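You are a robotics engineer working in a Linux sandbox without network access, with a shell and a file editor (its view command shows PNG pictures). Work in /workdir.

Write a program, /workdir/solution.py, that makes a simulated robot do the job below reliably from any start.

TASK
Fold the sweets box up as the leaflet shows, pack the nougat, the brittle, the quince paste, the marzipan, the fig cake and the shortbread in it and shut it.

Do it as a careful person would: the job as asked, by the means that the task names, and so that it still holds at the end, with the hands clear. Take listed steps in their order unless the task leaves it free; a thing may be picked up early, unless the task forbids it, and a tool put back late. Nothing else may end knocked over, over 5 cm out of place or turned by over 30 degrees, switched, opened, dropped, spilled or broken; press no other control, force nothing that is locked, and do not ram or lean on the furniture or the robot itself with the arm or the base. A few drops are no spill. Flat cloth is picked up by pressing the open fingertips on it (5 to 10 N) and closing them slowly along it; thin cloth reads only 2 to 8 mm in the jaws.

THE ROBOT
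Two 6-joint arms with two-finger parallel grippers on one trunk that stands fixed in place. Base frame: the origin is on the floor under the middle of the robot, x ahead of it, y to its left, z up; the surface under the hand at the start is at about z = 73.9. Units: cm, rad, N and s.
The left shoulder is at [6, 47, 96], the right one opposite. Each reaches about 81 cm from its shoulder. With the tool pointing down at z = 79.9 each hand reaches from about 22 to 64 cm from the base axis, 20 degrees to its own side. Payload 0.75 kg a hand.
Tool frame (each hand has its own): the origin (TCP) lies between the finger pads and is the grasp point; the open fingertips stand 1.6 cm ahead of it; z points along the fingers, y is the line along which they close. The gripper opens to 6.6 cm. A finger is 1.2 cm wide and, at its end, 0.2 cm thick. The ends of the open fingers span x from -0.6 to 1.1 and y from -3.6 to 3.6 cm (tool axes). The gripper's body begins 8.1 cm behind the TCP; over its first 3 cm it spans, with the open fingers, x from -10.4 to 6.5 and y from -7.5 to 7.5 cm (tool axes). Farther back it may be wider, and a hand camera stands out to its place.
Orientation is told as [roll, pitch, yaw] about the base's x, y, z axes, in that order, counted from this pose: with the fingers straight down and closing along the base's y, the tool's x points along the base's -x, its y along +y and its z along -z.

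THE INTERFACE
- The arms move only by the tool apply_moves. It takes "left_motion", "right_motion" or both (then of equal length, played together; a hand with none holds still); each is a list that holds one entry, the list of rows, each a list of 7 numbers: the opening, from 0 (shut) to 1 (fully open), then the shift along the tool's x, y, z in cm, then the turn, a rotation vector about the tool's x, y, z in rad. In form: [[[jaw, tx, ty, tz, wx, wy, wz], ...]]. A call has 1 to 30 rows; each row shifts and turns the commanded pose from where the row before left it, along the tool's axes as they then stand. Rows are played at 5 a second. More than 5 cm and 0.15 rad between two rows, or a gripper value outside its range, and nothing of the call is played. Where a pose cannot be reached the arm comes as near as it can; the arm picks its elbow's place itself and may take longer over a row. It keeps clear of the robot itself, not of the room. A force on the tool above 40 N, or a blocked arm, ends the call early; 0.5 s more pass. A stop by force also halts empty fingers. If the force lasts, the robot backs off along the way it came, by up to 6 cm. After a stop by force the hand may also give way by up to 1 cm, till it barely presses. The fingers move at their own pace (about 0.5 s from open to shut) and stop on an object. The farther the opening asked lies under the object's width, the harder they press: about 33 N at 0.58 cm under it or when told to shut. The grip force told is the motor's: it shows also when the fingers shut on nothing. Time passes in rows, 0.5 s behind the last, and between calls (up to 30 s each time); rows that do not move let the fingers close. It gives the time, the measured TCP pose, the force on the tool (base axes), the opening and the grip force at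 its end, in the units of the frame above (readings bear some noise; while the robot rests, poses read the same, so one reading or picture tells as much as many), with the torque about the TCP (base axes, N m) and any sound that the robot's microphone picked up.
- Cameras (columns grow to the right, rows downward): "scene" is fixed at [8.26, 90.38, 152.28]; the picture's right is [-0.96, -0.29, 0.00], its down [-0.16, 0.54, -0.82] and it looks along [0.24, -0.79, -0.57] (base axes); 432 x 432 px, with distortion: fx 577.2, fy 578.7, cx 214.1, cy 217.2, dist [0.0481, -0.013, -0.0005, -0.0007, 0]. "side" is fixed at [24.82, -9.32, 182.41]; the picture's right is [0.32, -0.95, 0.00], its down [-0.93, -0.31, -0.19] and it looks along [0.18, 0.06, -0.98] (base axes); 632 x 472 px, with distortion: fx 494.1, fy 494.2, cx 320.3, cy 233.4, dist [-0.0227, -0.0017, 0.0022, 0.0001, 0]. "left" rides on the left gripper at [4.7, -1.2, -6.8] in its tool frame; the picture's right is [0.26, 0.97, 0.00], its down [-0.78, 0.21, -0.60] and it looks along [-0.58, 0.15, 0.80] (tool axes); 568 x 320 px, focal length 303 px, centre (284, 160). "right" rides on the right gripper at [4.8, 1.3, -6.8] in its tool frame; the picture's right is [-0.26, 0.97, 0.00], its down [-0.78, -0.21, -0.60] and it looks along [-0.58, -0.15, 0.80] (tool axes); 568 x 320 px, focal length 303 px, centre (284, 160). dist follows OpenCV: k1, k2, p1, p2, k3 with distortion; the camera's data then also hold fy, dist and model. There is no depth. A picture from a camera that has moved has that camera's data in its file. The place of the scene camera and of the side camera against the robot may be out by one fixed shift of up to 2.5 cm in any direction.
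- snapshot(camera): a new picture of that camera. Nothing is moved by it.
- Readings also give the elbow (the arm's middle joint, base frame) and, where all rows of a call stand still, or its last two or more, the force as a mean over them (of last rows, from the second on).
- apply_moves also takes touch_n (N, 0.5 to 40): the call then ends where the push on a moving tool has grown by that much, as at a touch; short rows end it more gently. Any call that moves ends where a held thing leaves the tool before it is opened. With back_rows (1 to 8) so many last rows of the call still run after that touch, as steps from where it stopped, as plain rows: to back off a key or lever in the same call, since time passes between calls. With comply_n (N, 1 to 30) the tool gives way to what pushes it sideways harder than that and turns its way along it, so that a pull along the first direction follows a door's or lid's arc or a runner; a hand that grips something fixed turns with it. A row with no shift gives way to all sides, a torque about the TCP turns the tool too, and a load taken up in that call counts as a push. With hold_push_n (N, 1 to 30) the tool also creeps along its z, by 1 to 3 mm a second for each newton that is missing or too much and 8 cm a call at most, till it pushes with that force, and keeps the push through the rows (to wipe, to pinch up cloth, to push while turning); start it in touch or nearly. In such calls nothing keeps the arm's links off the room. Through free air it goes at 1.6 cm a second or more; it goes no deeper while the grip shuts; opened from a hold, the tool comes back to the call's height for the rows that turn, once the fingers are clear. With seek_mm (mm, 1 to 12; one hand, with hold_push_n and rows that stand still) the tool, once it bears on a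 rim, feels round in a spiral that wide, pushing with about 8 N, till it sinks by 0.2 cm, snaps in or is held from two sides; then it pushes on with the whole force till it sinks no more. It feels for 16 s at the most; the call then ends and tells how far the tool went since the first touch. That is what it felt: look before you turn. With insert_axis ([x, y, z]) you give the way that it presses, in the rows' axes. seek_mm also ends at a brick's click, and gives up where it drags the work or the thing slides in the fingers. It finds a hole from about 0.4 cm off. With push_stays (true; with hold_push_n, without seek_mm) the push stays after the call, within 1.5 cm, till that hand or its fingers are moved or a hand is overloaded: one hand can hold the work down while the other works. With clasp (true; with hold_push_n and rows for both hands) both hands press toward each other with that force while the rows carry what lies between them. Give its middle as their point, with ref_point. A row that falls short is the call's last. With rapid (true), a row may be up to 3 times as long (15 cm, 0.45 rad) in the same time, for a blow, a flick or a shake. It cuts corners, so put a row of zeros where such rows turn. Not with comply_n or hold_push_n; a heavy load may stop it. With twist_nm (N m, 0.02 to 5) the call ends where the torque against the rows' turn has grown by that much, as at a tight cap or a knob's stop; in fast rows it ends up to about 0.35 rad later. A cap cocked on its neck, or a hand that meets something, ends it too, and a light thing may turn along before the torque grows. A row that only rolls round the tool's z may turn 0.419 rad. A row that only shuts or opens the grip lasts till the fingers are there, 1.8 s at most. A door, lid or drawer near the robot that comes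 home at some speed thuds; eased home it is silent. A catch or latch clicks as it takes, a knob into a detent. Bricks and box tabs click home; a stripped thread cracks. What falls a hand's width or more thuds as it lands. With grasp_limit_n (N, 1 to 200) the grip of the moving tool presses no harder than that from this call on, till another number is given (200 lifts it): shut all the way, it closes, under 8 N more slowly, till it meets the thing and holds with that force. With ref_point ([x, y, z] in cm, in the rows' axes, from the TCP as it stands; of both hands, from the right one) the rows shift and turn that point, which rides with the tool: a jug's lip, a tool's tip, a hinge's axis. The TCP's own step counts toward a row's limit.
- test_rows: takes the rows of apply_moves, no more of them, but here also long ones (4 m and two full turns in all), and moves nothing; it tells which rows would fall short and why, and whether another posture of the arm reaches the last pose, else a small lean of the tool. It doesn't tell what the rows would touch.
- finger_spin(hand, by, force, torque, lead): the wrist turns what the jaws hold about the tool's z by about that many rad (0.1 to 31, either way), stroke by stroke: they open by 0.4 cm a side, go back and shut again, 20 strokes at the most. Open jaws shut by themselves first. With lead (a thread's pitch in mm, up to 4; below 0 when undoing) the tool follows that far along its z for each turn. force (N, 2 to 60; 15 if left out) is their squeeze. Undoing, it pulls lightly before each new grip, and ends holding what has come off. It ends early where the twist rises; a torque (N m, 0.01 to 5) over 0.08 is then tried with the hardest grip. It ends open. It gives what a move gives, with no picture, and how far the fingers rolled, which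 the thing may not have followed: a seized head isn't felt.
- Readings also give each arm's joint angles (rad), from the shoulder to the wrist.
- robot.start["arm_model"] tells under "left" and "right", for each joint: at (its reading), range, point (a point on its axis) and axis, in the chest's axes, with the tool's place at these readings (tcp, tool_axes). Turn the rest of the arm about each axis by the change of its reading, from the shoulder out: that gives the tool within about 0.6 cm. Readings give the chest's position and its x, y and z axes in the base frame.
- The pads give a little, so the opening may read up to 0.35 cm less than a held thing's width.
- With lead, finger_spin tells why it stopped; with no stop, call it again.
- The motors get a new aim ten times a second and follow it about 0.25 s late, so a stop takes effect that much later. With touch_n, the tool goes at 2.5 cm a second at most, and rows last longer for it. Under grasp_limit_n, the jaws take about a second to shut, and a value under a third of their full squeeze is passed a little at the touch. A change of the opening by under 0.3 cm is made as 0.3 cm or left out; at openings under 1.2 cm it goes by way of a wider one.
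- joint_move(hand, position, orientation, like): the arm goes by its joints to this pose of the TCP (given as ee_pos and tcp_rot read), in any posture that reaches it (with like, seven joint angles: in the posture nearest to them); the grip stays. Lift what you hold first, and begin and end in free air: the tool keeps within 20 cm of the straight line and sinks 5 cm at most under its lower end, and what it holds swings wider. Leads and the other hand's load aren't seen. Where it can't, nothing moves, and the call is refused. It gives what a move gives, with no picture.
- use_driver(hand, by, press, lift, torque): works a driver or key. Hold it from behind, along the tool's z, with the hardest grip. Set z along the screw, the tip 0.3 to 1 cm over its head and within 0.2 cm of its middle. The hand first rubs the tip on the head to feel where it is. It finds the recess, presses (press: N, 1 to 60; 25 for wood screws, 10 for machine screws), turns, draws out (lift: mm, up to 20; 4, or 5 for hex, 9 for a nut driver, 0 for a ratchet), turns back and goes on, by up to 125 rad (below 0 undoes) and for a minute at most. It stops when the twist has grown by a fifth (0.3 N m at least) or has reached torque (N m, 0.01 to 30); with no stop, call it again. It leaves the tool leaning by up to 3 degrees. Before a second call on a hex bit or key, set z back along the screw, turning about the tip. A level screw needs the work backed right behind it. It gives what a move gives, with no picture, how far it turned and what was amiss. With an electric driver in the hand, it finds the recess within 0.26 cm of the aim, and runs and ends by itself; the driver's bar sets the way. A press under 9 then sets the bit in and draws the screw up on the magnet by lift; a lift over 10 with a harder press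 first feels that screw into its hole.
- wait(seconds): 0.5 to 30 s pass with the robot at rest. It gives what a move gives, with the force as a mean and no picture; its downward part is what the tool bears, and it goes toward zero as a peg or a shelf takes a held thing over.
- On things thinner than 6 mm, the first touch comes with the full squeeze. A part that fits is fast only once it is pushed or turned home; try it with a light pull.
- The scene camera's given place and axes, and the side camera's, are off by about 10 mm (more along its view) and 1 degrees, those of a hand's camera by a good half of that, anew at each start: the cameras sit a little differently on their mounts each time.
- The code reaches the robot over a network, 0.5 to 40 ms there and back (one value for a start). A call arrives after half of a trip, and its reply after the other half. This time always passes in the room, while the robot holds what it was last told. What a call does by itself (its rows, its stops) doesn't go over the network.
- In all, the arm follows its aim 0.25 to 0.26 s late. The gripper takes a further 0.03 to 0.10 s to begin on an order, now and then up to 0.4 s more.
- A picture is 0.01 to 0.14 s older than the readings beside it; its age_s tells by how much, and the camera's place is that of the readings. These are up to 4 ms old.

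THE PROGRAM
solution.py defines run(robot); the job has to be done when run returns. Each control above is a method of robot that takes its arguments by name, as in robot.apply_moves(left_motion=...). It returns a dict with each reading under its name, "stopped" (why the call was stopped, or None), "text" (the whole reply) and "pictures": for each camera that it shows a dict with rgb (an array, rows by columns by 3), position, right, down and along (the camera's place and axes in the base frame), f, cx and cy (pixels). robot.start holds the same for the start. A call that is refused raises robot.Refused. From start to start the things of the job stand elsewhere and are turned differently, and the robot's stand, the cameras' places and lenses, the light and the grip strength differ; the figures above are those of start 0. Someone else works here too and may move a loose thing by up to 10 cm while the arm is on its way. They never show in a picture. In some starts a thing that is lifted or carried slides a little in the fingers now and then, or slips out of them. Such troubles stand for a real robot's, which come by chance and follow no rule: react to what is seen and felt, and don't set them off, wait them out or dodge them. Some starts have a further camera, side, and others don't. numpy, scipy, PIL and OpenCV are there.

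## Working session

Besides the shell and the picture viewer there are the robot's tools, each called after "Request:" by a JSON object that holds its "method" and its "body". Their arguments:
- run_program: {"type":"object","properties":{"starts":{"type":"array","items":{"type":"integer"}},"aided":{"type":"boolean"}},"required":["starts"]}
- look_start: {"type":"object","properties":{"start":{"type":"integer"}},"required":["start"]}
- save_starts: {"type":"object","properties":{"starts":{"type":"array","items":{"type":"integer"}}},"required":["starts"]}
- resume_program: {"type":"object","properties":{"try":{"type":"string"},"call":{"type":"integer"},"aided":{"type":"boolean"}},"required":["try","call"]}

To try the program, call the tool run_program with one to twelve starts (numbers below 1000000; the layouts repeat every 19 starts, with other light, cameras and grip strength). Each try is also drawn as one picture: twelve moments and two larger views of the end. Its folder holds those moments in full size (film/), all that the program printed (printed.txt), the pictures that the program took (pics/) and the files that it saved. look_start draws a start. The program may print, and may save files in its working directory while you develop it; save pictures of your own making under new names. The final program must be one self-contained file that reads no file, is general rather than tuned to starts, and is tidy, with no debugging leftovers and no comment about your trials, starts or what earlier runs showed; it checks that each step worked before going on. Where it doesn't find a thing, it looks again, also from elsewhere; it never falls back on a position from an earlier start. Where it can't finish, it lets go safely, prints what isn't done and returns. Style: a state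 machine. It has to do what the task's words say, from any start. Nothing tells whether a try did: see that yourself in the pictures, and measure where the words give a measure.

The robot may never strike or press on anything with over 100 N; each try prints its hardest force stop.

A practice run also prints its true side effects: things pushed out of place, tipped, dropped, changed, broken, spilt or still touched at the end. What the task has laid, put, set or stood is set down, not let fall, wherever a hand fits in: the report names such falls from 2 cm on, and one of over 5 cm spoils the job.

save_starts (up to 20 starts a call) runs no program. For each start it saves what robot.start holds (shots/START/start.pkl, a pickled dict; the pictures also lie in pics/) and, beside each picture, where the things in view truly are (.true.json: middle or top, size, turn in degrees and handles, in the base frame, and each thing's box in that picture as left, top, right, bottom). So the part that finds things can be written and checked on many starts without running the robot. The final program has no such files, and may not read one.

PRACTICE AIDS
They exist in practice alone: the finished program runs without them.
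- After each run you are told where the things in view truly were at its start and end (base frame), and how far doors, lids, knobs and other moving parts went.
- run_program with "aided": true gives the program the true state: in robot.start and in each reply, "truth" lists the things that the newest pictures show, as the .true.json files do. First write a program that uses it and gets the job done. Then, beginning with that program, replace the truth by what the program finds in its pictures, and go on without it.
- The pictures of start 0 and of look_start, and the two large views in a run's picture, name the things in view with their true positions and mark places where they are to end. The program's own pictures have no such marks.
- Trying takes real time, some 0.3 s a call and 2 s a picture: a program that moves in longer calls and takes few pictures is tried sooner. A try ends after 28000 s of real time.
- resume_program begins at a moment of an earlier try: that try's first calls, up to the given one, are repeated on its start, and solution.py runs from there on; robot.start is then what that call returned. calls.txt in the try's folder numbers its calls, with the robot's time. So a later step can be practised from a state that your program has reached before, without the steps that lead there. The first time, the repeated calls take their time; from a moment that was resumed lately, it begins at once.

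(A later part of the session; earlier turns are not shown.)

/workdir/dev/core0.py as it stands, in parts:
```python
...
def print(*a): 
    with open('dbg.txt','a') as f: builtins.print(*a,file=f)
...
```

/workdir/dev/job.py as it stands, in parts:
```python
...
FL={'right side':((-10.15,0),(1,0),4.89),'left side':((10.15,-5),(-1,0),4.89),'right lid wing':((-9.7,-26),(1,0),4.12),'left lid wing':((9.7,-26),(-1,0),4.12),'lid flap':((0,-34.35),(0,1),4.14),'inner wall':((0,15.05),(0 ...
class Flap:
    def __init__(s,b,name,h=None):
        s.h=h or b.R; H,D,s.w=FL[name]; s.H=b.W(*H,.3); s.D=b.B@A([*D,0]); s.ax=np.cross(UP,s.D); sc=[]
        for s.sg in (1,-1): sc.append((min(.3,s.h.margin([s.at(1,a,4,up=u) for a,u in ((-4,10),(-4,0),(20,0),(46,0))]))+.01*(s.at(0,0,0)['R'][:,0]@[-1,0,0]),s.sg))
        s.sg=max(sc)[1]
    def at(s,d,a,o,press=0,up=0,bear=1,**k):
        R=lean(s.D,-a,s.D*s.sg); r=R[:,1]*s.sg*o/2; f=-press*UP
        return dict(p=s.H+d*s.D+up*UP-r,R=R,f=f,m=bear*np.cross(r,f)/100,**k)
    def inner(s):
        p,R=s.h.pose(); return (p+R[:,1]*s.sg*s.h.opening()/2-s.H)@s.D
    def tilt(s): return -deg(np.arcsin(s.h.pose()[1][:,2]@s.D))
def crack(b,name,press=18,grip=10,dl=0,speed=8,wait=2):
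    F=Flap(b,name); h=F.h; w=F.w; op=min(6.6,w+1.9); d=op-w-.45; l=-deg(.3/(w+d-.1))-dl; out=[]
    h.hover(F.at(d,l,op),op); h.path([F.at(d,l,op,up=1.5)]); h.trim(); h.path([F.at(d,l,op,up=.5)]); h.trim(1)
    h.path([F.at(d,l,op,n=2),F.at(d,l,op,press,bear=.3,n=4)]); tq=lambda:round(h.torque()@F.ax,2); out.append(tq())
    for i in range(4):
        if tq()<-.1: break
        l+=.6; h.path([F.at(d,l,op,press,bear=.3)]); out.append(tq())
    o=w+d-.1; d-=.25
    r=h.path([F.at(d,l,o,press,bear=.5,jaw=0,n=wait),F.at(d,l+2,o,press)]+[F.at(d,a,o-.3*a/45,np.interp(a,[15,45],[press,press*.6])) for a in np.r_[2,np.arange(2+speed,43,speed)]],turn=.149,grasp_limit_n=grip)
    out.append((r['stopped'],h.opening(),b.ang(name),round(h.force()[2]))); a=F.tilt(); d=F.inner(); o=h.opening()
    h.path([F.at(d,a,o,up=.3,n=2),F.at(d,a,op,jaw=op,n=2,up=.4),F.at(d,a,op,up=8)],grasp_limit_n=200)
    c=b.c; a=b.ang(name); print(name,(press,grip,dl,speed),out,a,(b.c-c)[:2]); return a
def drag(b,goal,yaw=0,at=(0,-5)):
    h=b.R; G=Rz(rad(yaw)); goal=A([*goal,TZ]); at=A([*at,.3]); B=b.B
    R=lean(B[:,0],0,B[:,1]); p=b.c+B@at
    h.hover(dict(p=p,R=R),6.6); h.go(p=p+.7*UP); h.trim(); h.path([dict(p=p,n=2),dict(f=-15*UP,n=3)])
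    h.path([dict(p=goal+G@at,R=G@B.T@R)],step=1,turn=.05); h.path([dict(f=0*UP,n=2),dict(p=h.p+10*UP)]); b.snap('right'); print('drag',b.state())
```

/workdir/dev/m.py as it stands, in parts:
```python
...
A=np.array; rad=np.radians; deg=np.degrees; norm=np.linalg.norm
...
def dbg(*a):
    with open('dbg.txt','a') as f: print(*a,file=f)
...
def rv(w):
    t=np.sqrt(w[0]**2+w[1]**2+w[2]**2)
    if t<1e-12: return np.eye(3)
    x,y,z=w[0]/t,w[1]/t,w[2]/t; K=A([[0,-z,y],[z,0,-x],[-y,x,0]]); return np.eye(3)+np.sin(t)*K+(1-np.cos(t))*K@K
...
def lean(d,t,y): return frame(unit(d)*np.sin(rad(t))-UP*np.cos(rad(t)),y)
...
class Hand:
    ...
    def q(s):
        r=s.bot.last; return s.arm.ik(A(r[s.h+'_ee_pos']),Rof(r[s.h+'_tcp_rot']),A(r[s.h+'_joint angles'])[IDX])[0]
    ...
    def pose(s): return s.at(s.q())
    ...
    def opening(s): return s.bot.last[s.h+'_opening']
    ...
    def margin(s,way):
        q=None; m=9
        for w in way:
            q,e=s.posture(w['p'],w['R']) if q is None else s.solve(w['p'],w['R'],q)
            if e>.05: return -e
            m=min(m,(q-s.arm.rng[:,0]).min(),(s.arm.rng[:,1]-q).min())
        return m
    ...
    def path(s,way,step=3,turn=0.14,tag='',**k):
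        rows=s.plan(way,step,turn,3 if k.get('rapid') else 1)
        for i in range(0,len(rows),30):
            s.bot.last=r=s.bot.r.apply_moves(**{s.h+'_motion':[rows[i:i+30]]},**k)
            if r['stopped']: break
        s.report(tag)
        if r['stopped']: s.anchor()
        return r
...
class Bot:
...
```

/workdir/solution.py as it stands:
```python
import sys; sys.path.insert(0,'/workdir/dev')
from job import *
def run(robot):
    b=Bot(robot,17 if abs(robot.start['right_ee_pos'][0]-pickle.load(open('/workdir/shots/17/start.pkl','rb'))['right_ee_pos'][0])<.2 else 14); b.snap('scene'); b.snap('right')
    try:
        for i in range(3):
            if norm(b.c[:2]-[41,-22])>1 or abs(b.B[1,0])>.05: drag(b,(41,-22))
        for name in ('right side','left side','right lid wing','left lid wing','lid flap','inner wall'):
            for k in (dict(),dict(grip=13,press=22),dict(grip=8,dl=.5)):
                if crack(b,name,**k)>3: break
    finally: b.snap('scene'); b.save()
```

Request:
{"method": "run_program", "body": {"starts": [17,14], "aided": true}}

```text
start 17: the program crashed; ended at 147 s after 135 calls; force stops 0; side effects: sweets box lid is still touched; picture: runs/029_start17/film.png
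truly, at the start (base frame, cm): sweets box middle [41.2, -15.1, 74.0], turned -179.0 degrees; nougat middle [28.4, 10.8, 74.8], turned 5.0 degrees; sweets box inside top [41.2, -15.3, 74.2], turned -179.0 degrees; brittle middle [29.3, 21.3, 74.8], turned -24.0 degrees; quince paste middle [39.0, 9.9, 74.8], turned -4.0 degrees; marzipan middle [40.4, 23.0, 74.8], turned -30.0 degrees; fig cake middle [56.7, 9.2, 74.8], turned 20.0 degrees; shortbread middle [48.5, 11.5, 74.8], turned 36.0 degrees; sweets box inner wall middle [40.9, 3.0, 74.0], turned to 0.0 degrees (shut 90.0, open 0.0); sweets box right side middle [28.6, -15.4, 74.0], turned to 0.0 degrees (shut 90.0, open 0.0); sweets box wall top middle [40.9, 0.3, 74.0], turned to -0.0 degrees (shut 90.0, open 0.0); sweets box right front ear middle [28.4, -2.6, 74.0], turned to -0.0 degrees (shut 90.0, open 0.0); sweets box front wall middle [41.0, -2.5, 74.0], turned to -0.0 degrees (shut 90.0, open 0.0); sweets box right back ear middle [28.8, -27.9, 74.0], turned to 0.0 degrees (shut 90.0, open 0.0); sweets box back wall middle [41.4, -27.8, 74.0], turned to -0.0 degrees (shut 90.0, open 0.0); sweets box left side middle [53.8, -14.9, 74.0], turned to 0.0 degrees (shut 90.0, open 0.0)
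truly, at the end (base frame, cm): sweets box middle [42.1, -21.2, 74.1], turned -178.0 degrees; nougat middle [28.4, 10.8, 74.8], turned 5.0 degrees; brittle middle [29.3, 21.3, 74.8], turned -24.0 degrees; quince paste middle [39.0, 9.9, 74.8], turned -4.0 degrees; marzipan middle [40.4, 23.0, 74.8], turned -30.0 degrees; fig cake middle [56.7, 9.2, 74.8], turned 20.0 degrees; shortbread middle [48.5, 11.5, 74.8], turned 36.0 degrees; sweets box left lid wing middle [54.4, -45.9, 74.1], turned to 0.0 degrees (shut 90.0, open 0.0); sweets box lid middle [42.8, -45.9, 74.0], turned to 0.0 degrees (shut 90.0, open 0.0); sweets box lid flap middle [43.1, -57.5, 74.1], turned to 0.1 degrees (shut 90.0, open 0.0); sweets box left back ear middle [55.0, -33.4, 74.1], turned to 0.0 degrees (shut 90.0, open 0.0); sweets box back wall middle [42.4, -33.8, 74.1], turned to -0.0 degrees (shut 90.0, open 0.0); sweets box right lid wing middle [31.2, -46.5, 74.1], turned to 0.1 degrees (shut 90.0, open 0.0); sweets box right back ear middle [29.8, -34.1, 74.1], turned to 0.1 degrees (shut 90.0, open 0.0); sweets box left side middle [54.7, -20.8, 74.1], turned to 0.0 degrees (shut 90.0, open 0.0); sweets box leaflet middle [72.4, -26.5, 87.2], turned -90.0 degrees
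truly, parts that move: sweets box inner wall turns from 90 (shut) to 0 (open) degrees: 0 at the start, 0 to 0 on the way, 0 at the end; sweets box right side turns from 90 (shut) to 0 (open) degrees: 0 at the start, 0 to 0.1 on the way, 0.1 at the end; sweets box wall top turns from 90 (shut) to 0 (open) degrees: -0 at the start, -0 to -0 on the way, -0 at the end; sweets box right front ear turns from 90 (shut) to 0 (open) degrees: -0 at the start, -0 to 0.1 on the way, 0.1 at the end; sweets box front wall turns from 90 (shut) to 0 (open) degrees: -0 at the start, -0 to 0.1 on the way, 0.1 at the end; sweets box right back ear turns from 90 (shut) to 0 (open) degrees: 0 at the start, 0 to 0.1 on the way, 0.1 at the end; sweets box back wall turns from 90 (shut) to 0 (open) degrees: -0 at the start, -0 to -0 on the way, -0 at the end; sweets box left side turns from 90 (shut) to 0 (open) degrees: 0 at the start, 0 to 0.1 on the way, 0 at the end
drag [40.7, -19.7, 74.1] -179.0 0 
drag [40.7, -21.1, 74.1] -179.0 0 
right side (18, 10, 0, 8) [-0.51, (None, 2.54, 0.0, 7)] 0.1 [0.6 0.3]
right side (22, 13, 0, 8) [0.17, -0.75, (None, 0.66, 0.0, 1)] 0.1 [0.7 0.6]
right side (18, 8, 0.5, 8) [0.78, -0.48, (None, 3.71, 0.1, 7)] 0.1 [0.7 0.3]
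left side (18, 10, 0, 8) [-0.75, (None, 1.92, 0.0, 0)] 0.0 [-0.3  0. ]
left side (22, 13, 0, 8) [0.71, -0.82, (None, 0.9, 0.1, 1)] 0.1 [0. 0.]
left side (18, 8, 0.5, 8) [0.6, -0.64, (None, 3.62, 0.0, 2)] 0.0 [-0.1  0. ]
right lid wing (18, 10, 0, 8) [0.64, -0.6, (None, 2.82, 0.1, 4)] 0.1 [0.3 0.1]
right lid wing (22, 13, 0, 8) [0.46, -0.31, (None, 2.16, 0.1, 6)] 0.1 [0.3 0.2]
right lid wing (18, 8, 0.5, 8) [0.93, 0.59, -0.74, (None, 3.04, 0.0, 8)] 0.1 [0.3 0.1]
Traceback (most recent call last):
  File "solution.py", line 10, in run
    if crack(b,name,**k)>3: break
       ~~~~~^^^^^^^^^^^^
  File "/workdir/dev/job.py", line 24, in crack
    h.path([F.at(d,a,o,up=.3,n=2),F.at(d,a,op,jaw=op,n=2,up=.4),F.at(d,a,op,up=8)],grasp_limit_n=200)
    ~~~~~~^^^^^^^^^^^^^^^^^^^^^^^^^^^^^^^^^^^^^^^^^^^^^^^^^^^^^^^^^^^^^^^^^^^^^^^^^^^^^^^^^^^^^^^^^^^
  File "/workdir/dev/m.py", line 84, in path
    rows=s.plan(way,step,turn,3 if k.get('rapid') else 1)
  File "/workdir/dev/m.py", line 77, in plan
    if e>0.1: raise Unreach(f'{s.h} {s.p+t*(p-s.p)} {e:.2f} {deg(q)}')
              ^^^^^^^^^^^^^^^^^^^^^^^^^^^^^^^^^^^^^^^^^^^^^^^^^^^^^^^^
m.Unreach: right [ 53.95 -46.86  84.08] 16.00 [  -1.52   16.79  121.77 -131.91   -1.97  173.08]

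start 14: the program crashed; ended at 130 s after 125 calls; force stops 0; side effects: none; picture: runs/029_start14/film.png
truly, at the start (base frame, cm): sweets box middle [40.3, -16.4, 74.0], turned -177.0 degrees; nougat middle [33.1, 10.0, 74.8], turned -15.0 degrees; sweets box inside top [40.3, -16.6, 74.2], turned -177.0 degrees; brittle middle [40.0, 17.1, 74.8], turned -15.0 degrees; quince paste middle [55.3, 8.4, 74.8], turned 10.0 degrees; marzipan middle [50.1, 16.4, 74.8], turned 10.0 degrees; fig cake middle [59.5, 15.9, 74.8], turned -5.0 degrees; shortbread middle [61.7, 25.7, 74.8], turned 34.0 degrees; sweets box front wall middle [39.7, -3.8, 74.0], turned to -0.0 degrees (shut 90.0, open 0.0); sweets box right front ear middle [27.1, -4.3, 74.0], turned to -0.0 degrees (shut 90.0, open 0.0); sweets box wall top middle [39.6, -1.0, 74.0], turned to -0.0 degrees (shut 90.0, open 0.0); sweets box inner wall middle [39.4, 1.7, 74.0], turned to 0.0 degrees (shut 90.0, open 0.0); sweets box right side middle [27.7, -17.1, 74.0], turned to 0.0 degrees (shut 90.0, open 0.0); sweets box left front ear middle [52.3, -3.1, 74.0], turned to -0.0 degrees (shut 90.0, open 0.0); sweets box left side middle [52.9, -15.8, 74.0], turned to 0.0 degrees (shut 90.0, open 0.0); sweets box back wall middle [40.9, -29.0, 74.0], turned to -0.0 degrees (shut 90.0, open 0.0)
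truly, at the end (base frame, cm): sweets box middle [43.1, -21.2, 74.1], turned -178.0 degrees; nougat middle [33.1, 10.0, 74.8], turned -15.0 degrees; sweets box inside top [43.1, -21.4, 74.2], turned -178.0 degrees; brittle middle [40.0, 17.1, 74.8], turned -15.0 degrees; quince paste middle [55.3, 8.4, 74.8], turned 10.0 degrees; marzipan middle [50.1, 16.4, 74.8], turned 10.0 degrees; fig cake middle [59.5, 15.9, 74.8], turned -5.0 degrees; shortbread middle [61.7, 25.7, 74.8], turned 34.0 degrees; sweets box left lid wing middle [55.7, -45.8, 74.1], turned to 0.2 degrees (shut 90.0, open 0.0); sweets box lid middle [44.1, -45.9, 74.0], turned to 0.0 degrees (shut 90.0, open 0.0); sweets box lid flap middle [44.6, -57.6, 74.1], turned to 0.1 degrees (shut 90.0, open 0.0); sweets box left back ear middle [56.2, -33.3, 74.1], turned to 1.1 degrees (shut 90.0, open 0.0); sweets box back wall middle [43.6, -33.9, 74.0], turned to -0.0 degrees (shut 90.0, open 0.0); sweets box right lid wing middle [32.5, -46.8, 74.1], turned to 0.1 degrees (shut 90.0, open 0.0); sweets box right back ear middle [31.1, -34.3, 74.7], turned to 0.0 degrees (shut 90.0, open 0.0); sweets box left side middle [55.7, -20.7, 74.1], turned to 0.1 degrees (shut 90.0, open 0.0)
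truly, parts that move: sweets box front wall turns from 90 (shut) to 0 (open) degrees: -0 at the start, -0 to 0.1 on the way, 0.1 at the end; sweets box right front ear turns from 90 (shut) to 0 (open) degrees: -0 at the start, -0 to -0 on the way, -0 at the end; sweets box wall top turns from 90 (shut) to 0 (open) degrees: -0 at the start, -0 to -0 on the way, -0 at the end; sweets box inner wall turns from 90 (shut) to 0 (open) degrees: 0 at the start, 0 to 0 on the way, -0 at the end; sweets box right side turns from 90 (shut) to 0 (open) degrees: 0 at the start, 0 to 52.3 on the way, 16.2 at the end; sweets box left front ear turns from 90 (shut) to 0 (open) degrees: -0 at the start, -0 to -0 on the way, 0 at the end; sweets box left side turns from 90 (shut) to 0 (open) degrees: 0 at the start, -0.1 to 0.1 on the way, 0.1 at the end; sweets box back wall turns from 90 (shut) to 0 (open) degrees: -0 at the start, -0 to 0.1 on the way, -0 at the end
drag [40.6, -20.3, 74.0] -178.0 0 
drag [40.7, -20.9, 74.1] -178.0 0 
drag [40.6, -21.4, 74.0] -178.0 0 
right side (18, 10, 0, 8) [-0.77, (None, 5.42, 52.3, 24)] 19.0 [ 0.9 -0.1]
left side (18, 10, 0, 8) [0.84, 0.5, 0.44, 0.44, 0.47, (None, 0.95, 0.0, 2)] 0.0 [-0.3  0. ]
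left side (22, 13, 0, 8) [0.74, -0.11, (None, 2.66, 0.1, 2)] 0.1 [-0.4  0. ]
left side (18, 8, 0.5, 8) [0.72, -0.72, (None, 2.55, 0.1, 2)] 0.1 [-0.2  0. ]
right lid wing (18, 10, 0, 8) [1.04, -0.62, (None, 3.21, 0.0, 10)] 0.1 [0.4 0.2]
right lid wing (22, 13, 0, 8) [1.06, 0.33, -0.77, (None, 0.51, 0.1, 1)] 0.2 [0.4 0. ]
right lid wing (18, 8, 0.5, 8) [1.03, 0.27, -0.82, (None, 3.0, 0.1, 14)] 0.1 [0.4 0.1]
Traceback (most recent call last):
  File "solution.py", line 10, in run
    if crack(b,name,**k)>3: break
       ~~~~~^^^^^^^^^^^^
  File "/workdir/dev/job.py", line 24, in crack
    h.path([F.at(d,a,o,up=.3,n=2),F.at(d,a,op,jaw=op,n=2,up=.4),F.at(d,a,op,up=8)],grasp_limit_n=200)
    ~~~~~~^^^^^^^^^^^^^^^^^^^^^^^^^^^^^^^^^^^^^^^^^^^^^^^^^^^^^^^^^^^^^^^^^^^^^^^^^^^^^^^^^^^^^^^^^^^
  File "/workdir/dev/m.py", line 84, in path
    rows=s.plan(way,step,turn,3 if k.get('rapid') else 1)
  File "/workdir/dev/m.py", line 77, in plan
    if e>0.1: raise Unreach(f'{s.h} {s.p+t*(p-s.p)} {e:.2f} {deg(q)}')
              ^^^^^^^^^^^^^^^^^^^^^^^^^^^^^^^^^^^^^^^^^^^^^^^^^^^^^^^^
m.Unreach: right [ 54.75 -46.73  84.13] 9.36 [  -1.74   18.09  119.85 -112.89   -0.34  175.52]
```

```bash
cd /workdir; for r in 015 020 022; do echo == $r; cut -c1-420 runs/${r}_start17/printed.txt | head -8; done; sed -n 1,16p runs/020_start17/solution.py | cut -c1-260
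```

```text
== 015
right side (10, 14, 20, 26, 30) 18 [[(-0.5), 4.67, (-0.69), 'in', (-0.08), 'z', (-0.06)], [(2, 4.67), (6, 4.66), 8.9, (10, 4.66), (14, 4.64), (18, 4.62), (22, 4.62), 22.9, (26, 4.21), (30, 4.21), (35, 4.19), (45, 4.19), 42.9, (33, 0.0)]] 13.1 [45.2, -14.8, 74.1]
right lid wing (10, 14, 20, 26, 30) 18 [[(-0.35), 4.0, (-0.34), 'in', (0.0), 'z', (0.07)], [(2, 3.98), (6, 3.97), 9.5, (10, 3.94), (14, 3.73), (18, 3.73), (22, 3.71), 25.0, (26, 3.71), (30, 3.71), (35, 3.71), (45, 3.66), 16.6, (33, 0.0)]] 14.2 [45.2, -14.8, 74.1]
lid flap (20, 28) 18 [[(-0.52), 3.97, (-0.43), 'in', (0.03), 'z', (0.05)], [(2, 0.24)]] 0.0 [45.3, -14.9, 74.0]
== 020
18 14 0 [4.86, 4.59, (-0.5), (0, 4.58, 3.8, (-0.1), 18, -1, (-0.7)), (3, 4.58, 6.4, (-0.1), 19, -2, (-0.7)), (5, 4.58, 8.6, (-0.11), 18, -2, (-0.7)), (7, 4.58, 10.1, (-0.11), 20, -2, (-0.7)), (8, 4.58, 11.1, (-0.1), 19, -2, (-0.7)), (9, 4.58, 11.2, (-0.06), 17, -1, (-0.7)), (10, 0.98, -0.0, (0.21), 10, 3, (-0.2))] 0.1 [ 0.3 -0.2]
18 14 0 [4.86, 4.83, (-0.5), (3, 4.59, 6.3, (-0.08), 20, -2, (-0.7)), (18, 1.73, 0.0, (0.6), 11, 3, (0.1))] 0.0 [ 0.3 -0.2]
== 022
right side [4.82, 4.61, 8.2, 0.0, 0.0, 4.4, (3, 4.38, 5.9, 20, (-0.7)), (8, 1.09, -0.0, 12, (-0.3))] 0.0 [0.2 0.2]
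right lid wing [4.13, 4.08, 8.8, 0.0, 0.0, 3.46, (3, 2.3, 0.0, 12, (-0.3))] 0.0 [0.2 0.1]
lid flap [4.27, 4.26, 9.6, 0.0, 0.0, 3.78, (3, 2.58, 0.0, 10, (-0.2))] 0.0 [0.1 0.1]
import sys; sys.path.insert(0,'/workdir/dev')
from steps import *
def trial(b,P2,G,angs,dl=0):
    h=b.R; c,B=b.box(); D=B[:,0]; width=4.89; name='right side'; out=[]
    P=Pinch(h,c+B@A([-10.15,-2,.3])+0.7*D,D); op=width+1.2; ln=np.degrees(0.27/width)+dl
    h.path([dict(p=h.p*[1,1,0]+76*UP,jaw=op),P.at(-ln,op,0,up=1.5)]); h.trim(); h.path([P.at(-ln,op,0,up=.5)]); h.trim(1)
    o=width-0.2; h.path([P.at(-ln,op,0,n=2),P.at(-ln,op,4,n=1),dict(jaw=o,n=2)]); P.a=-ln; P.I=P.I-D*(op-o)/2; out.append(h.opening())
    h.path([P.at(-ln,o,P2,n=3),dict(jaw=0)],grasp_limit_n=G); P.last=[P2,0,0]; out+=[h.opening(),(A(b.last['right_torque'])@P.ax).round(1)]
    p0,R0_=h.pose()
    for a in angs:
        if h.opening()<width-1: break
        P.roll(a,o,P2,.02*max(a,0)); p,R=h.pose(); fl=ang(b,name); oo=h.opening()
        out.append((a,oo,fl,round(oo*(R[2,1]-R0_[2,1])*-1-width*np.sin(rad(fl)),2),round(h.force()[2]),round(h.force()@D),(A(b.last['right_torque'])@P.ax).round(1)))
    else: P.roll(3,o,P2)
    h.path([dict(jaw=op),P.at(P.a,op,0,n=2),dict(p=h.p+2*UP)])
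    builtins.print(P2,G,dl,str(out).replace('np.float64',''),ang(b,name),(b.box()[0]-c)[:2])
```

```bash
cd /workdir
python3 - <<'E'
s=open('dev/m.py').read()
s=s.replace("m=min(m,(q-s.arm.rng[:,0]).min(),(s.arm.rng[:,1]-q).min())","m=min(m,(q-s.arm.rng[:,0]).min(),(s.arm.rng[:,1]-q).min(),abs(q[4])*(1 if q[4]>0 else -1)-.1)")
open('dev/m.py','w').write(s)
s=open('dev/job.py').read()
a=s.index("        for s.sg in (1,-1)"); b=s.index("    def inner(s)")
s=s[:a]+'''        for s.sg in (1,-1):
            for s.tau in (0,12,-12,24,-24):
                m=s.h.margin([s.at(1,a,4,up=u) for a,u in ((-4,10),(-4,0),(6,0),(16,0),(26,0),(36,0),(46,0),(46,6))])
                sc.append((min(.3,m)-.002*abs(s.tau)+.01*(s.at(0,0,0)['R'][:,0]@[-1,0,0]),s.sg,s.tau))
        _,s.sg,s.tau=max(sc); dbg(name,max(sc))
    def at(s,d,a,o,press=0,up=0,bear=1,**k):
        R=lean(s.D,-a,s.D*s.sg)@rv([0,rad(s.tau)*s.sg,0]); r=R[:,1]*s.sg*o/2; f=-press*UP
        return dict(p=s.H+d*s.D+(up+.5*abs(R[2,0]))*UP-r,R=R,f=f,m=bear*np.cross(r,f)/100,**k)
'''+s[b:]
s=s.replace("def tilt(s): return -deg(np.arcsin(s.h.pose()[1][:,2]@s.D))","def tilt(s): return -deg(np.arcsin(s.h.pose()[1][2,1]*s.sg))")
a=s.index("    o=w+d-.1; d-=.25"); b=s.index("    out.append((r['stopped']")
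s=s[:a]+'''    h.path([dict(jaw=0)],grasp_limit_n=grip); o=h.opening(); d=F.inner(); out.append((o,round(d,2),tq()))
    r=h.path([F.at(d,l+2,o,press),F.at(d,l+5,o,press)]+[F.at(d+.005*a,a,o-.3*a/45,np.interp(a,[15,45],[press,press*.7])) for a in np.arange(6,43,speed)],turn=.149,grasp_limit_n=grip2)
'''+s[b:]
s=s.replace("def crack(b,name,press=18,grip=10,dl=0,speed=8,wait=2)","def crack(b,name,press=22,grip=11,dl=0,speed=6,grip2=15)").replace("(press,grip,dl,speed)","(press,grip,grip2,F.tau)")
open('dev/job.py','w').write(s)
s=open('solution.py').read()
s=s.replace("(dict(),dict(grip=13,press=22),dict(grip=8,dl=.5))","(dict(),dict(grip2=20,press=25),dict(grip2=12))").replace(">3: break",">6: break").replace("drag(b,(41,-22))","drag(b,(40.5,-22.5))")
open('solution.py','w').write(s)
E
python3 - <<'E'
import sys; sys.path.insert(0,'/workdir/dev')
from job import *
import os,time; os.chdir('/tmp')
class R: start=pickle.load(open('/workdir/shots/17/start.pkl','rb'))
b=Bot(R,17); b.c=A([41,-22,TZ]); b.B=np.eye(3)
for n in FL:
    t=time.time(); F=Flap(b,n); print(n,F.sg,F.tau,round(F.h.margin([F.at(1,a,4,up=u) for a,u in ((-4,10),(-4,0),(20,0),(35,0),(46,0))]),2),round(time.time()-t,2))
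E
```

```text
right side 1 0 0.4 0.07
left side 1 12 0.31 0.09
right lid wing 1 12 0.3 0.07
left lid wing 1 24 0.45 0.09
lid flap 1 0 0.55 0.08
inner wall -1 0 0.25 0.08
```

```bash
cd /workdir && cat solution.py && cat dev/job.py && cat dev/m.py && cat dev/last.sh && ls runs | tail -5
```

```text
import sys; sys.path.insert(0,'/workdir/dev')
from job import *
def run(robot):
    b=Bot(robot,17 if abs(robot.start['right_ee_pos'][0]-pickle.load(open('/workdir/shots/17/start.pkl','rb'))['right_ee_pos'][0])<.2 else 14); b.snap('scene'); b.snap('right')
    try:
        for i in range(3):
            if norm(b.c[:2]-[41,-22])>1 or abs(b.B[1,0])>.05: drag(b,(40.5,-22.5))
        for name in ('right side','left side','right lid wing','left lid wing','lid flap','inner wall'):
            for k in (dict(),dict(grip2=20,press=25),dict(grip2=12)):
                if crack(b,name,**k)>6: break
    finally: b.snap('scene'); b.save()
from m import *
FL={'right side':((-10.15,0),(1,0),4.89),'left side':((10.15,-5),(-1,0),4.89),'right lid wing':((-9.7,-26),(1,0),4.12),'left lid wing':((9.7,-26),(-1,0),4.12),'lid flap':((0,-34.35),(0,1),4.14),'inner wall':((0,15.05),(0,-1),5.32)}
class Flap:
    def __init__(s,b,name,h=None):
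        s.h=h or b.R; H,D,s.w=FL[name]; s.H=b.W(*H,.3); s.D=b.B@A([*D,0]); s.ax=np.cross(UP,s.D); sc=[]
        for s.sg in (1,-1):
            for s.tau in (0,12,-12,24,-24):
                m=s.h.margin([s.at(1,a,4,up=u) for a,u in ((-4,10),(-4,0),(6,0),(16,0),(26,0),(36,0),(46,0),(46,6))])
                sc.append((min(.3,m)-.002*abs(s.tau)+.01*(s.at(0,0,0)['R'][:,0]@[-1,0,0]),s.sg,s.tau))
        _,s.sg,s.tau=max(sc); dbg(name,max(sc))
    def at(s,d,a,o,press=0,up=0,bear=1,**k):
        R=lean(s.D,-a,s.D*s.sg)@rv([0,rad(s.tau)*s.sg,0]); r=R[:,1]*s.sg*o/2; f=-press*UP
        return dict(p=s.H+d*s.D+(up+.5*abs(R[2,0]))*UP-r,R=R,f=f,m=bear*np.cross(r,f)/100,**k)
    def inner(s):
        p,R=s.h.pose(); return (p+R[:,1]*s.sg*s.h.opening()/2-s.H)@s.D
    def tilt(s): return -deg(np.arcsin(s.h.pose()[1][2,1]*s.sg))
def crack(b,name,press=22,grip=11,dl=0,speed=6,grip2=15):
    F=Flap(b,name); h=F.h; w=F.w; op=min(6.6,w+1.9); d=op-w-.45; l=-deg(.3/(w+d-.1))-dl; out=[]
    h.hover(F.at(d,l,op),op); h.path([F.at(d,l,op,up=1.5)]); h.trim(); h.path([F.at(d,l,op,up=.5)]); h.trim(1)
    h.path([F.at(d,l,op,n=2),F.at(d,l,op,press,bear=.3,n=4)]); tq=lambda:round(h.torque()@F.ax,2); out.append(tq())
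    for i in range(4):
        if tq()<-.1: break
        l+=.6; h.path([F.at(d,l,op,press,bear=.3)]); out.append(tq())
    h.path([dict(jaw=0)],grasp_limit_n=grip); o=h.opening(); d=F.inner(); out.append((o,round(d,2),tq()))
    r=h.path([F.at(d,l+2,o,press),F.at(d,l+5,o,press)]+[F.at(d+.005*a,a,o-.3*a/45,np.interp(a,[15,45],[press,press*.7])) for a in np.arange(6,43,speed)],turn=.149,grasp_limit_n=grip2)
    out.append((r['stopped'],h.opening(),b.ang(name),round(h.force()[2]))); a=F.tilt(); d=F.inner(); o=h.opening()
    h.path([F.at(d,a,o,up=.3,n=2),F.at(d,a,op,jaw=op,n=2,up=.4),F.at(d,a,op,up=8)],grasp_limit_n=200)
    c=b.c; a=b.ang(name); print(name,(press,grip,grip2,F.tau),out,a,(b.c-c)[:2]); return a
def drag(b,goal,yaw=0,at=(0,-5)):
    h=b.R; G=Rz(rad(yaw)); goal=A([*goal,TZ]); at=A([*at,.3]); B=b.B
    R=lean(B[:,0],0,B[:,1]); p=b.c+B@at
    h.hover(dict(p=p,R=R),6.6); h.go(p=p+.7*UP); h.trim(); h.path([dict(p=p,n=2),dict(f=-15*UP,n=3)])
    h.path([dict(p=goal+G@at,R=G@B.T@R)],step=1,turn=.05); h.path([dict(f=0*UP,n=2),dict(p=h.p+10*UP)]); b.snap('right'); print('drag',b.state())
import numpy as np, pickle, builtins
from scipy.spatial.transform import Rotation as Rot
np.set_printoptions(precision=2,suppress=True,linewidth=200,legacy='1.25')
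A=np.array; rad=np.radians; deg=np.degrees; norm=np.linalg.norm
R0=np.diag([-1.,1,-1]); UP=A([0,0,1.]); TZ=73.9; IDX=[0,1,3,4,5,6]
TIP=A([0.33,0,1.51]); BAND=rad([.05,.65,.35,.22,.22,.25]); STIFF=A([50,300,250,9,40,10.])
CAL={17:dict(right=[.44,.01,.09,-.68,-.43,1.92],left=[-1.11,1.33,-1.95,-.05,3.81,0]),14:dict(right=[.8,-.36,.89,-1.07,-1.79,-.52],left=[1.55,.72,-.93,-3.84,-.06,1.49])}
def dbg(*a):
    with open('dbg.txt','a') as f: print(*a,file=f)
def Rof(rpy): return Rot.from_euler('xyz',rpy).as_matrix()@R0
def rv(w):
    t=np.sqrt(w[0]**2+w[1]**2+w[2]**2)
    if t<1e-12: return np.eye(3)
    x,y,z=w[0]/t,w[1]/t,w[2]/t; K=A([[0,-z,y],[z,0,-x],[-y,x,0]]); return np.eye(3)+np.sin(t)*K+(1-np.cos(t))*K@K
def lg(R): return Rot.from_matrix(R).as_rotvec()
def unit(v): v=A(v,float); return v/norm(v)
def frame(z,y):
    z=unit(z); y=A(y,float); y=unit(y-z*(y@z)); return np.column_stack([np.cross(y,z),y,z])
def Rz(a): return rv([0,0,a])
def lean(d,t,y): return frame(unit(d)*np.sin(rad(t))-UP*np.cos(rad(t)),y)
def cs(a): return np.cos(rad(a)),np.sin(rad(a))
class Unreach(Exception): pass
class Arm:
    def __init__(s,m,chest=(0,0,96)):
        s.q0=A(m['at'])[IDX]; s.pt=A(m['point'])[IDX]+chest; s.ax=A([unit(a) for a in A(m['axis'])[IDX]]); s.rng=A(m['range'])[IDX]
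        s.p0=A(m['tcp'])+chest; U,_,V=np.linalg.svd(A(m['tool_axes']).T); s.R0=U@V
    def fk(s,q):
        R=np.eye(3); t=np.zeros(3); ax=[]; pt=[]
        for a,p,d in zip(s.ax,s.pt,q-s.q0):
            ax.append(R@a); pt.append(R@p+t); Q=rv(a*d); t=t+R@(p-Q@p); R=R@Q
        p=R@s.p0+t; ax=A(ax); pt=A(pt)
        return p,R@s.R0,np.vstack([np.cross(ax,p-pt).T,ax.T])
    def ik(s,p,R,q):
        q=A(q,float); W=A([1,1,1,20,20,20])
        for i in range(30):
            a,Q,J=s.fk(q); e=np.r_[p-a,lg(R@Q.T)]*W
            if norm(e)<2e-3: break
            J=J*W[:,None]; d=np.linalg.solve(J.T@J+0.3*np.eye(6),J.T@e)
            q=np.clip(q+d*min(1,0.5/np.abs(d).max()),s.rng[:,0],s.rng[:,1])
        return q,norm(e)
class Hand:
    def __init__(s,bot,name,off):
        s.bot=bot; s.h=name; s.arm=Arm(bot.model[name]); s.off=rad(off); s.jaw=min(6.6,bot.last[name+'_opening']); s.anchor()
    def q(s):
        r=s.bot.last; return s.arm.ik(A(r[s.h+'_ee_pos']),Rof(r[s.h+'_tcp_rot']),A(r[s.h+'_joint angles'])[IDX])[0]
    def at(s,q): p,R,_=s.arm.fk(q+s.off); return p+R@TIP,R
    def pose(s): return s.at(s.q())
    def force(s): return A(s.bot.last[s.h+'_force'])
    def torque(s): return A(s.bot.last[s.h+'_torque'])
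    def opening(s): return s.bot.last[s.h+'_opening']
    def anchor(s):
        s.qd=s.q(); s.qc=s.qd.copy(); s.lag=np.zeros(6); s.bias=getattr(s,'bias',np.zeros(6)); s.p,s.R=s.at(s.qd); s.f=np.zeros(3); s.m=np.zeros(3)
    def solve(s,p,R,q):
        q,e=s.arm.ik(p-R@TIP,R,q+s.off); return q-s.off,e
    def posture(s,p,R):
        d=p-21.6*R[:,2]-s.arm.pt[1]; az=np.arctan2(d[1],d[0]); q=s.arm.q0.copy(); q[:5]=az,.4,1.3,0,1.4
        x=s.arm.fk(q)[1].T@R[:,0]; q[5]=np.clip((q[5]+np.arctan2(x[1],x[0])+np.pi)%(2*np.pi)-np.pi,-3,3)
        return s.solve(A(p,float),R,q)
    def margin(s,way):
        q=None; m=9
        for w in way:
            q,e=s.posture(w['p'],w['R']) if q is None else s.solve(w['p'],w['R'],q)
            if e>.05: return -e
            m=min(m,(q-s.arm.rng[:,0]).min(),(s.arm.rng[:,1]-q).min(),abs(q[4])*(1 if q[4]>0 else -1)-.1)
        return m
    def row(s,qc,big):
        a,Ra,_=s.arm.fk(s.qc); b,Rb,_=s.arm.fk(qc); s.qc=qc; d=Ra.T@(b-a); w=lg(Ra.T@Rb)
        n=int(max(1,np.ceil(norm(d)/4.9/big),np.ceil(norm(w)/0.149/big)))
        return [[float(x) for x in (np.clip(s.jaw/6.6,0,1),*(rv(-w*i/n)@d/n),*(w/n))] for i in range(n)]
    def plan(s,way,step=3,turn=0.14,big=1):
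        rows=[]
        for w_ in way:
            p=A(w_.get('p',s.p),float); R=w_.get('R',s.R); f=A(w_.get('f',s.f),float); jaw=w_.get('jaw',s.jaw); w=lg(s.R.T@R); j0=s.jaw; m=A(w_.get('m',0*f if 'f' in w_ else s.m),float)
            n=int(max(w_.get('n',1),np.ceil(norm(p-s.p)/step-1e-6),np.ceil(norm(w)/turn-1e-6)))
            for t in np.arange(1,n+1)/n:
                q,e=s.solve(s.p+t*(p-s.p),s.R@rv(w*t),s.qd)
                if e>0.1: raise Unreach(f'{s.h} {s.p+t*(p-s.p)} {e:.2f} {deg(q)}')
                s.lag=np.clip(s.lag+4*(q-s.qd),-BAND,BAND); s.qd=q; J=s.arm.fk(q)[2]; s.jaw=j0+t*(jaw-j0) if w_.get('ramp') else jaw
                F=s.f+t*(f-s.f); M=s.m+t*(m-s.m)+np.cross(s.R@rv(w*t)@TIP,F)/100
                rows+=s.row(q+s.lag+s.bias+(J[:3].T@F/100+J[3:].T@M)/STIFF,big)
            s.p,s.R,s.f,s.m=p,R,f,m
        return rows
    def path(s,way,step=3,turn=0.14,tag='',**k):
        rows=s.plan(way,step,turn,3 if k.get('rapid') else 1)
        for i in range(0,len(rows),30):
            s.bot.last=r=s.bot.r.apply_moves(**{s.h+'_motion':[rows[i:i+30]]},**k)
            if r['stopped']: break
        s.report(tag)
        if r['stopped']: s.anchor()
        return r
    def report(s,tag):
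        p,R=s.pose(); r=s.bot.last
        dbg(f"{r['time_s']:5.1f} {s.h[0]} {tag}",p.round(1),'e',(p-s.p).round(1),deg(lg(R@s.R.T)).round(1),'F',s.force().round(0),'j',s.opening(),r[s.h+'_finger_force'],r['stopped'] or '',*[l for l in r['text'].split('\n') if not l.startswith(('left','right','chest','time_s')) and 'so far' not in l])
    def go(s,tag='',**w): return s.path([w],tag=tag)
    def trim(s,n=2,tol=0.1):
        for i in range(n):
            p,R=s.pose()
            if norm(p-s.p)<tol and norm(lg(R@s.R.T))<0.007: break
            e=s.qd-s.q(); s.lag=np.where(np.abs(e)>0.001,np.sign(e)*BAND,s.lag); s.bias=s.bias+0.8*e; s.path([{}],tag='trim')
    def jump(s,p,R,**_):
        q,e=s.posture(p,R)
        if e>.1: raise Unreach(f'jump {s.h} {p} {e:.2f} {deg(q)}')
        s.lag=np.clip(4*(q-s.qd),-BAND,BAND); s.qc=q+s.bias+s.lag; a,Q,_=s.arm.fk(s.qc)
        s.bot.last=s.bot.r.joint_move(hand=s.h,position=[float(x) for x in a],orientation=[float(x) for x in Rot.from_matrix(Q@R0).as_euler('xyz')],like=[float(x) for x in np.insert(s.qc,2,0)])
        s.qd=q; s.p,s.R,s.f,s.m=A(p,float),R,np.zeros(3),np.zeros(3); s.report('jump')
    def rise(s,z=10,**k):
        s.path([dict(p=s.p+max(0,TZ+z-s.p[2])*UP,f=0*UP,**k)],grasp_limit_n=200)
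    def hover(s,w,jaw,z=10):
        if s.p[2]<TZ+z-1 or abs(jaw-s.jaw)>.1: s.rise(z,jaw=jaw)
        s.jump(w['p']*[1,1,0]+(TZ+z)*UP,w['R'])
PIV={'right side':(-10.15,-.15),'left side':(10.15,-.15),'front wall':(0,10.15),'back wall':(0,-10.15)}
class Bot:
    def __init__(s,robot,start):
        s.r=robot; s.last=robot.start; s.log=[]; s.truth={}
        s.model=pickle.load(open(f'/workdir/shots/{start}/start.pkl','rb'))['arm_model']
        s.L=Hand(s,'left',CAL[start]['left']); s.R=Hand(s,'right',CAL[start]['right'])
    def snap(s,c,tag=''):
        r=s.r.snapshot(camera=c); T={t['name'].replace('sweets box ',''):t for t in r.get('truth',[])}; s.truth.update(T); s.seen=T
        s.log.append(dict(tag=tag,cam=c,pic=r['pictures'][c],read={k:v for k,v in s.last.items() if k not in('pictures','text')},truth=T))
        b=T.get('sweets box')
        if b:
            a=rad(b['yaw']-180); ax=[t['axis'] for n,t in T.items() if n in('front wall','wall top','inner wall')]
            if 'lid' in T and abs(T['lid']['now'])<3 and abs(T.get('back wall',{}).get('now',0))<3: d=A(b['centre'])-T['lid']['centre']; a=np.arctan2(-d[0],d[1])
            s.B=Rz(a); s.c=A([*b['centre'][:2],TZ])
        dbg('     snap',len(s.log)-1,c,tag,s.state())
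    def state(s):
        b=s.truth.get('sweets box',{}); return f"{b.get('centre')} {b.get('yaw')} {b.get('tilt')} "+' '.join(''.join(w[0] for w in n.split())+f"={t['now']:.0f}" for n,t in s.truth.items() if abs(t.get('now',0))>0.7)
    def ang(s,name,cam='right'):
        for c in (cam,'scene','left'):
            s.snap(c,name)
            if name in s.seen: break
        return s.truth.get(name,{}).get('now')
    def W(s,u,v,z): return s.c+s.B@A([u,v,z])
    def save(s): pickle.dump(dict(snaps=s.log,model=s.model),open('log.pkl','wb'))
R=$(ls -dt /workdir/runs/* | head -1); cut -c1-190 $R/dbg.txt
026_start17
027_start17
028_start17
029_start14
029_start17
```

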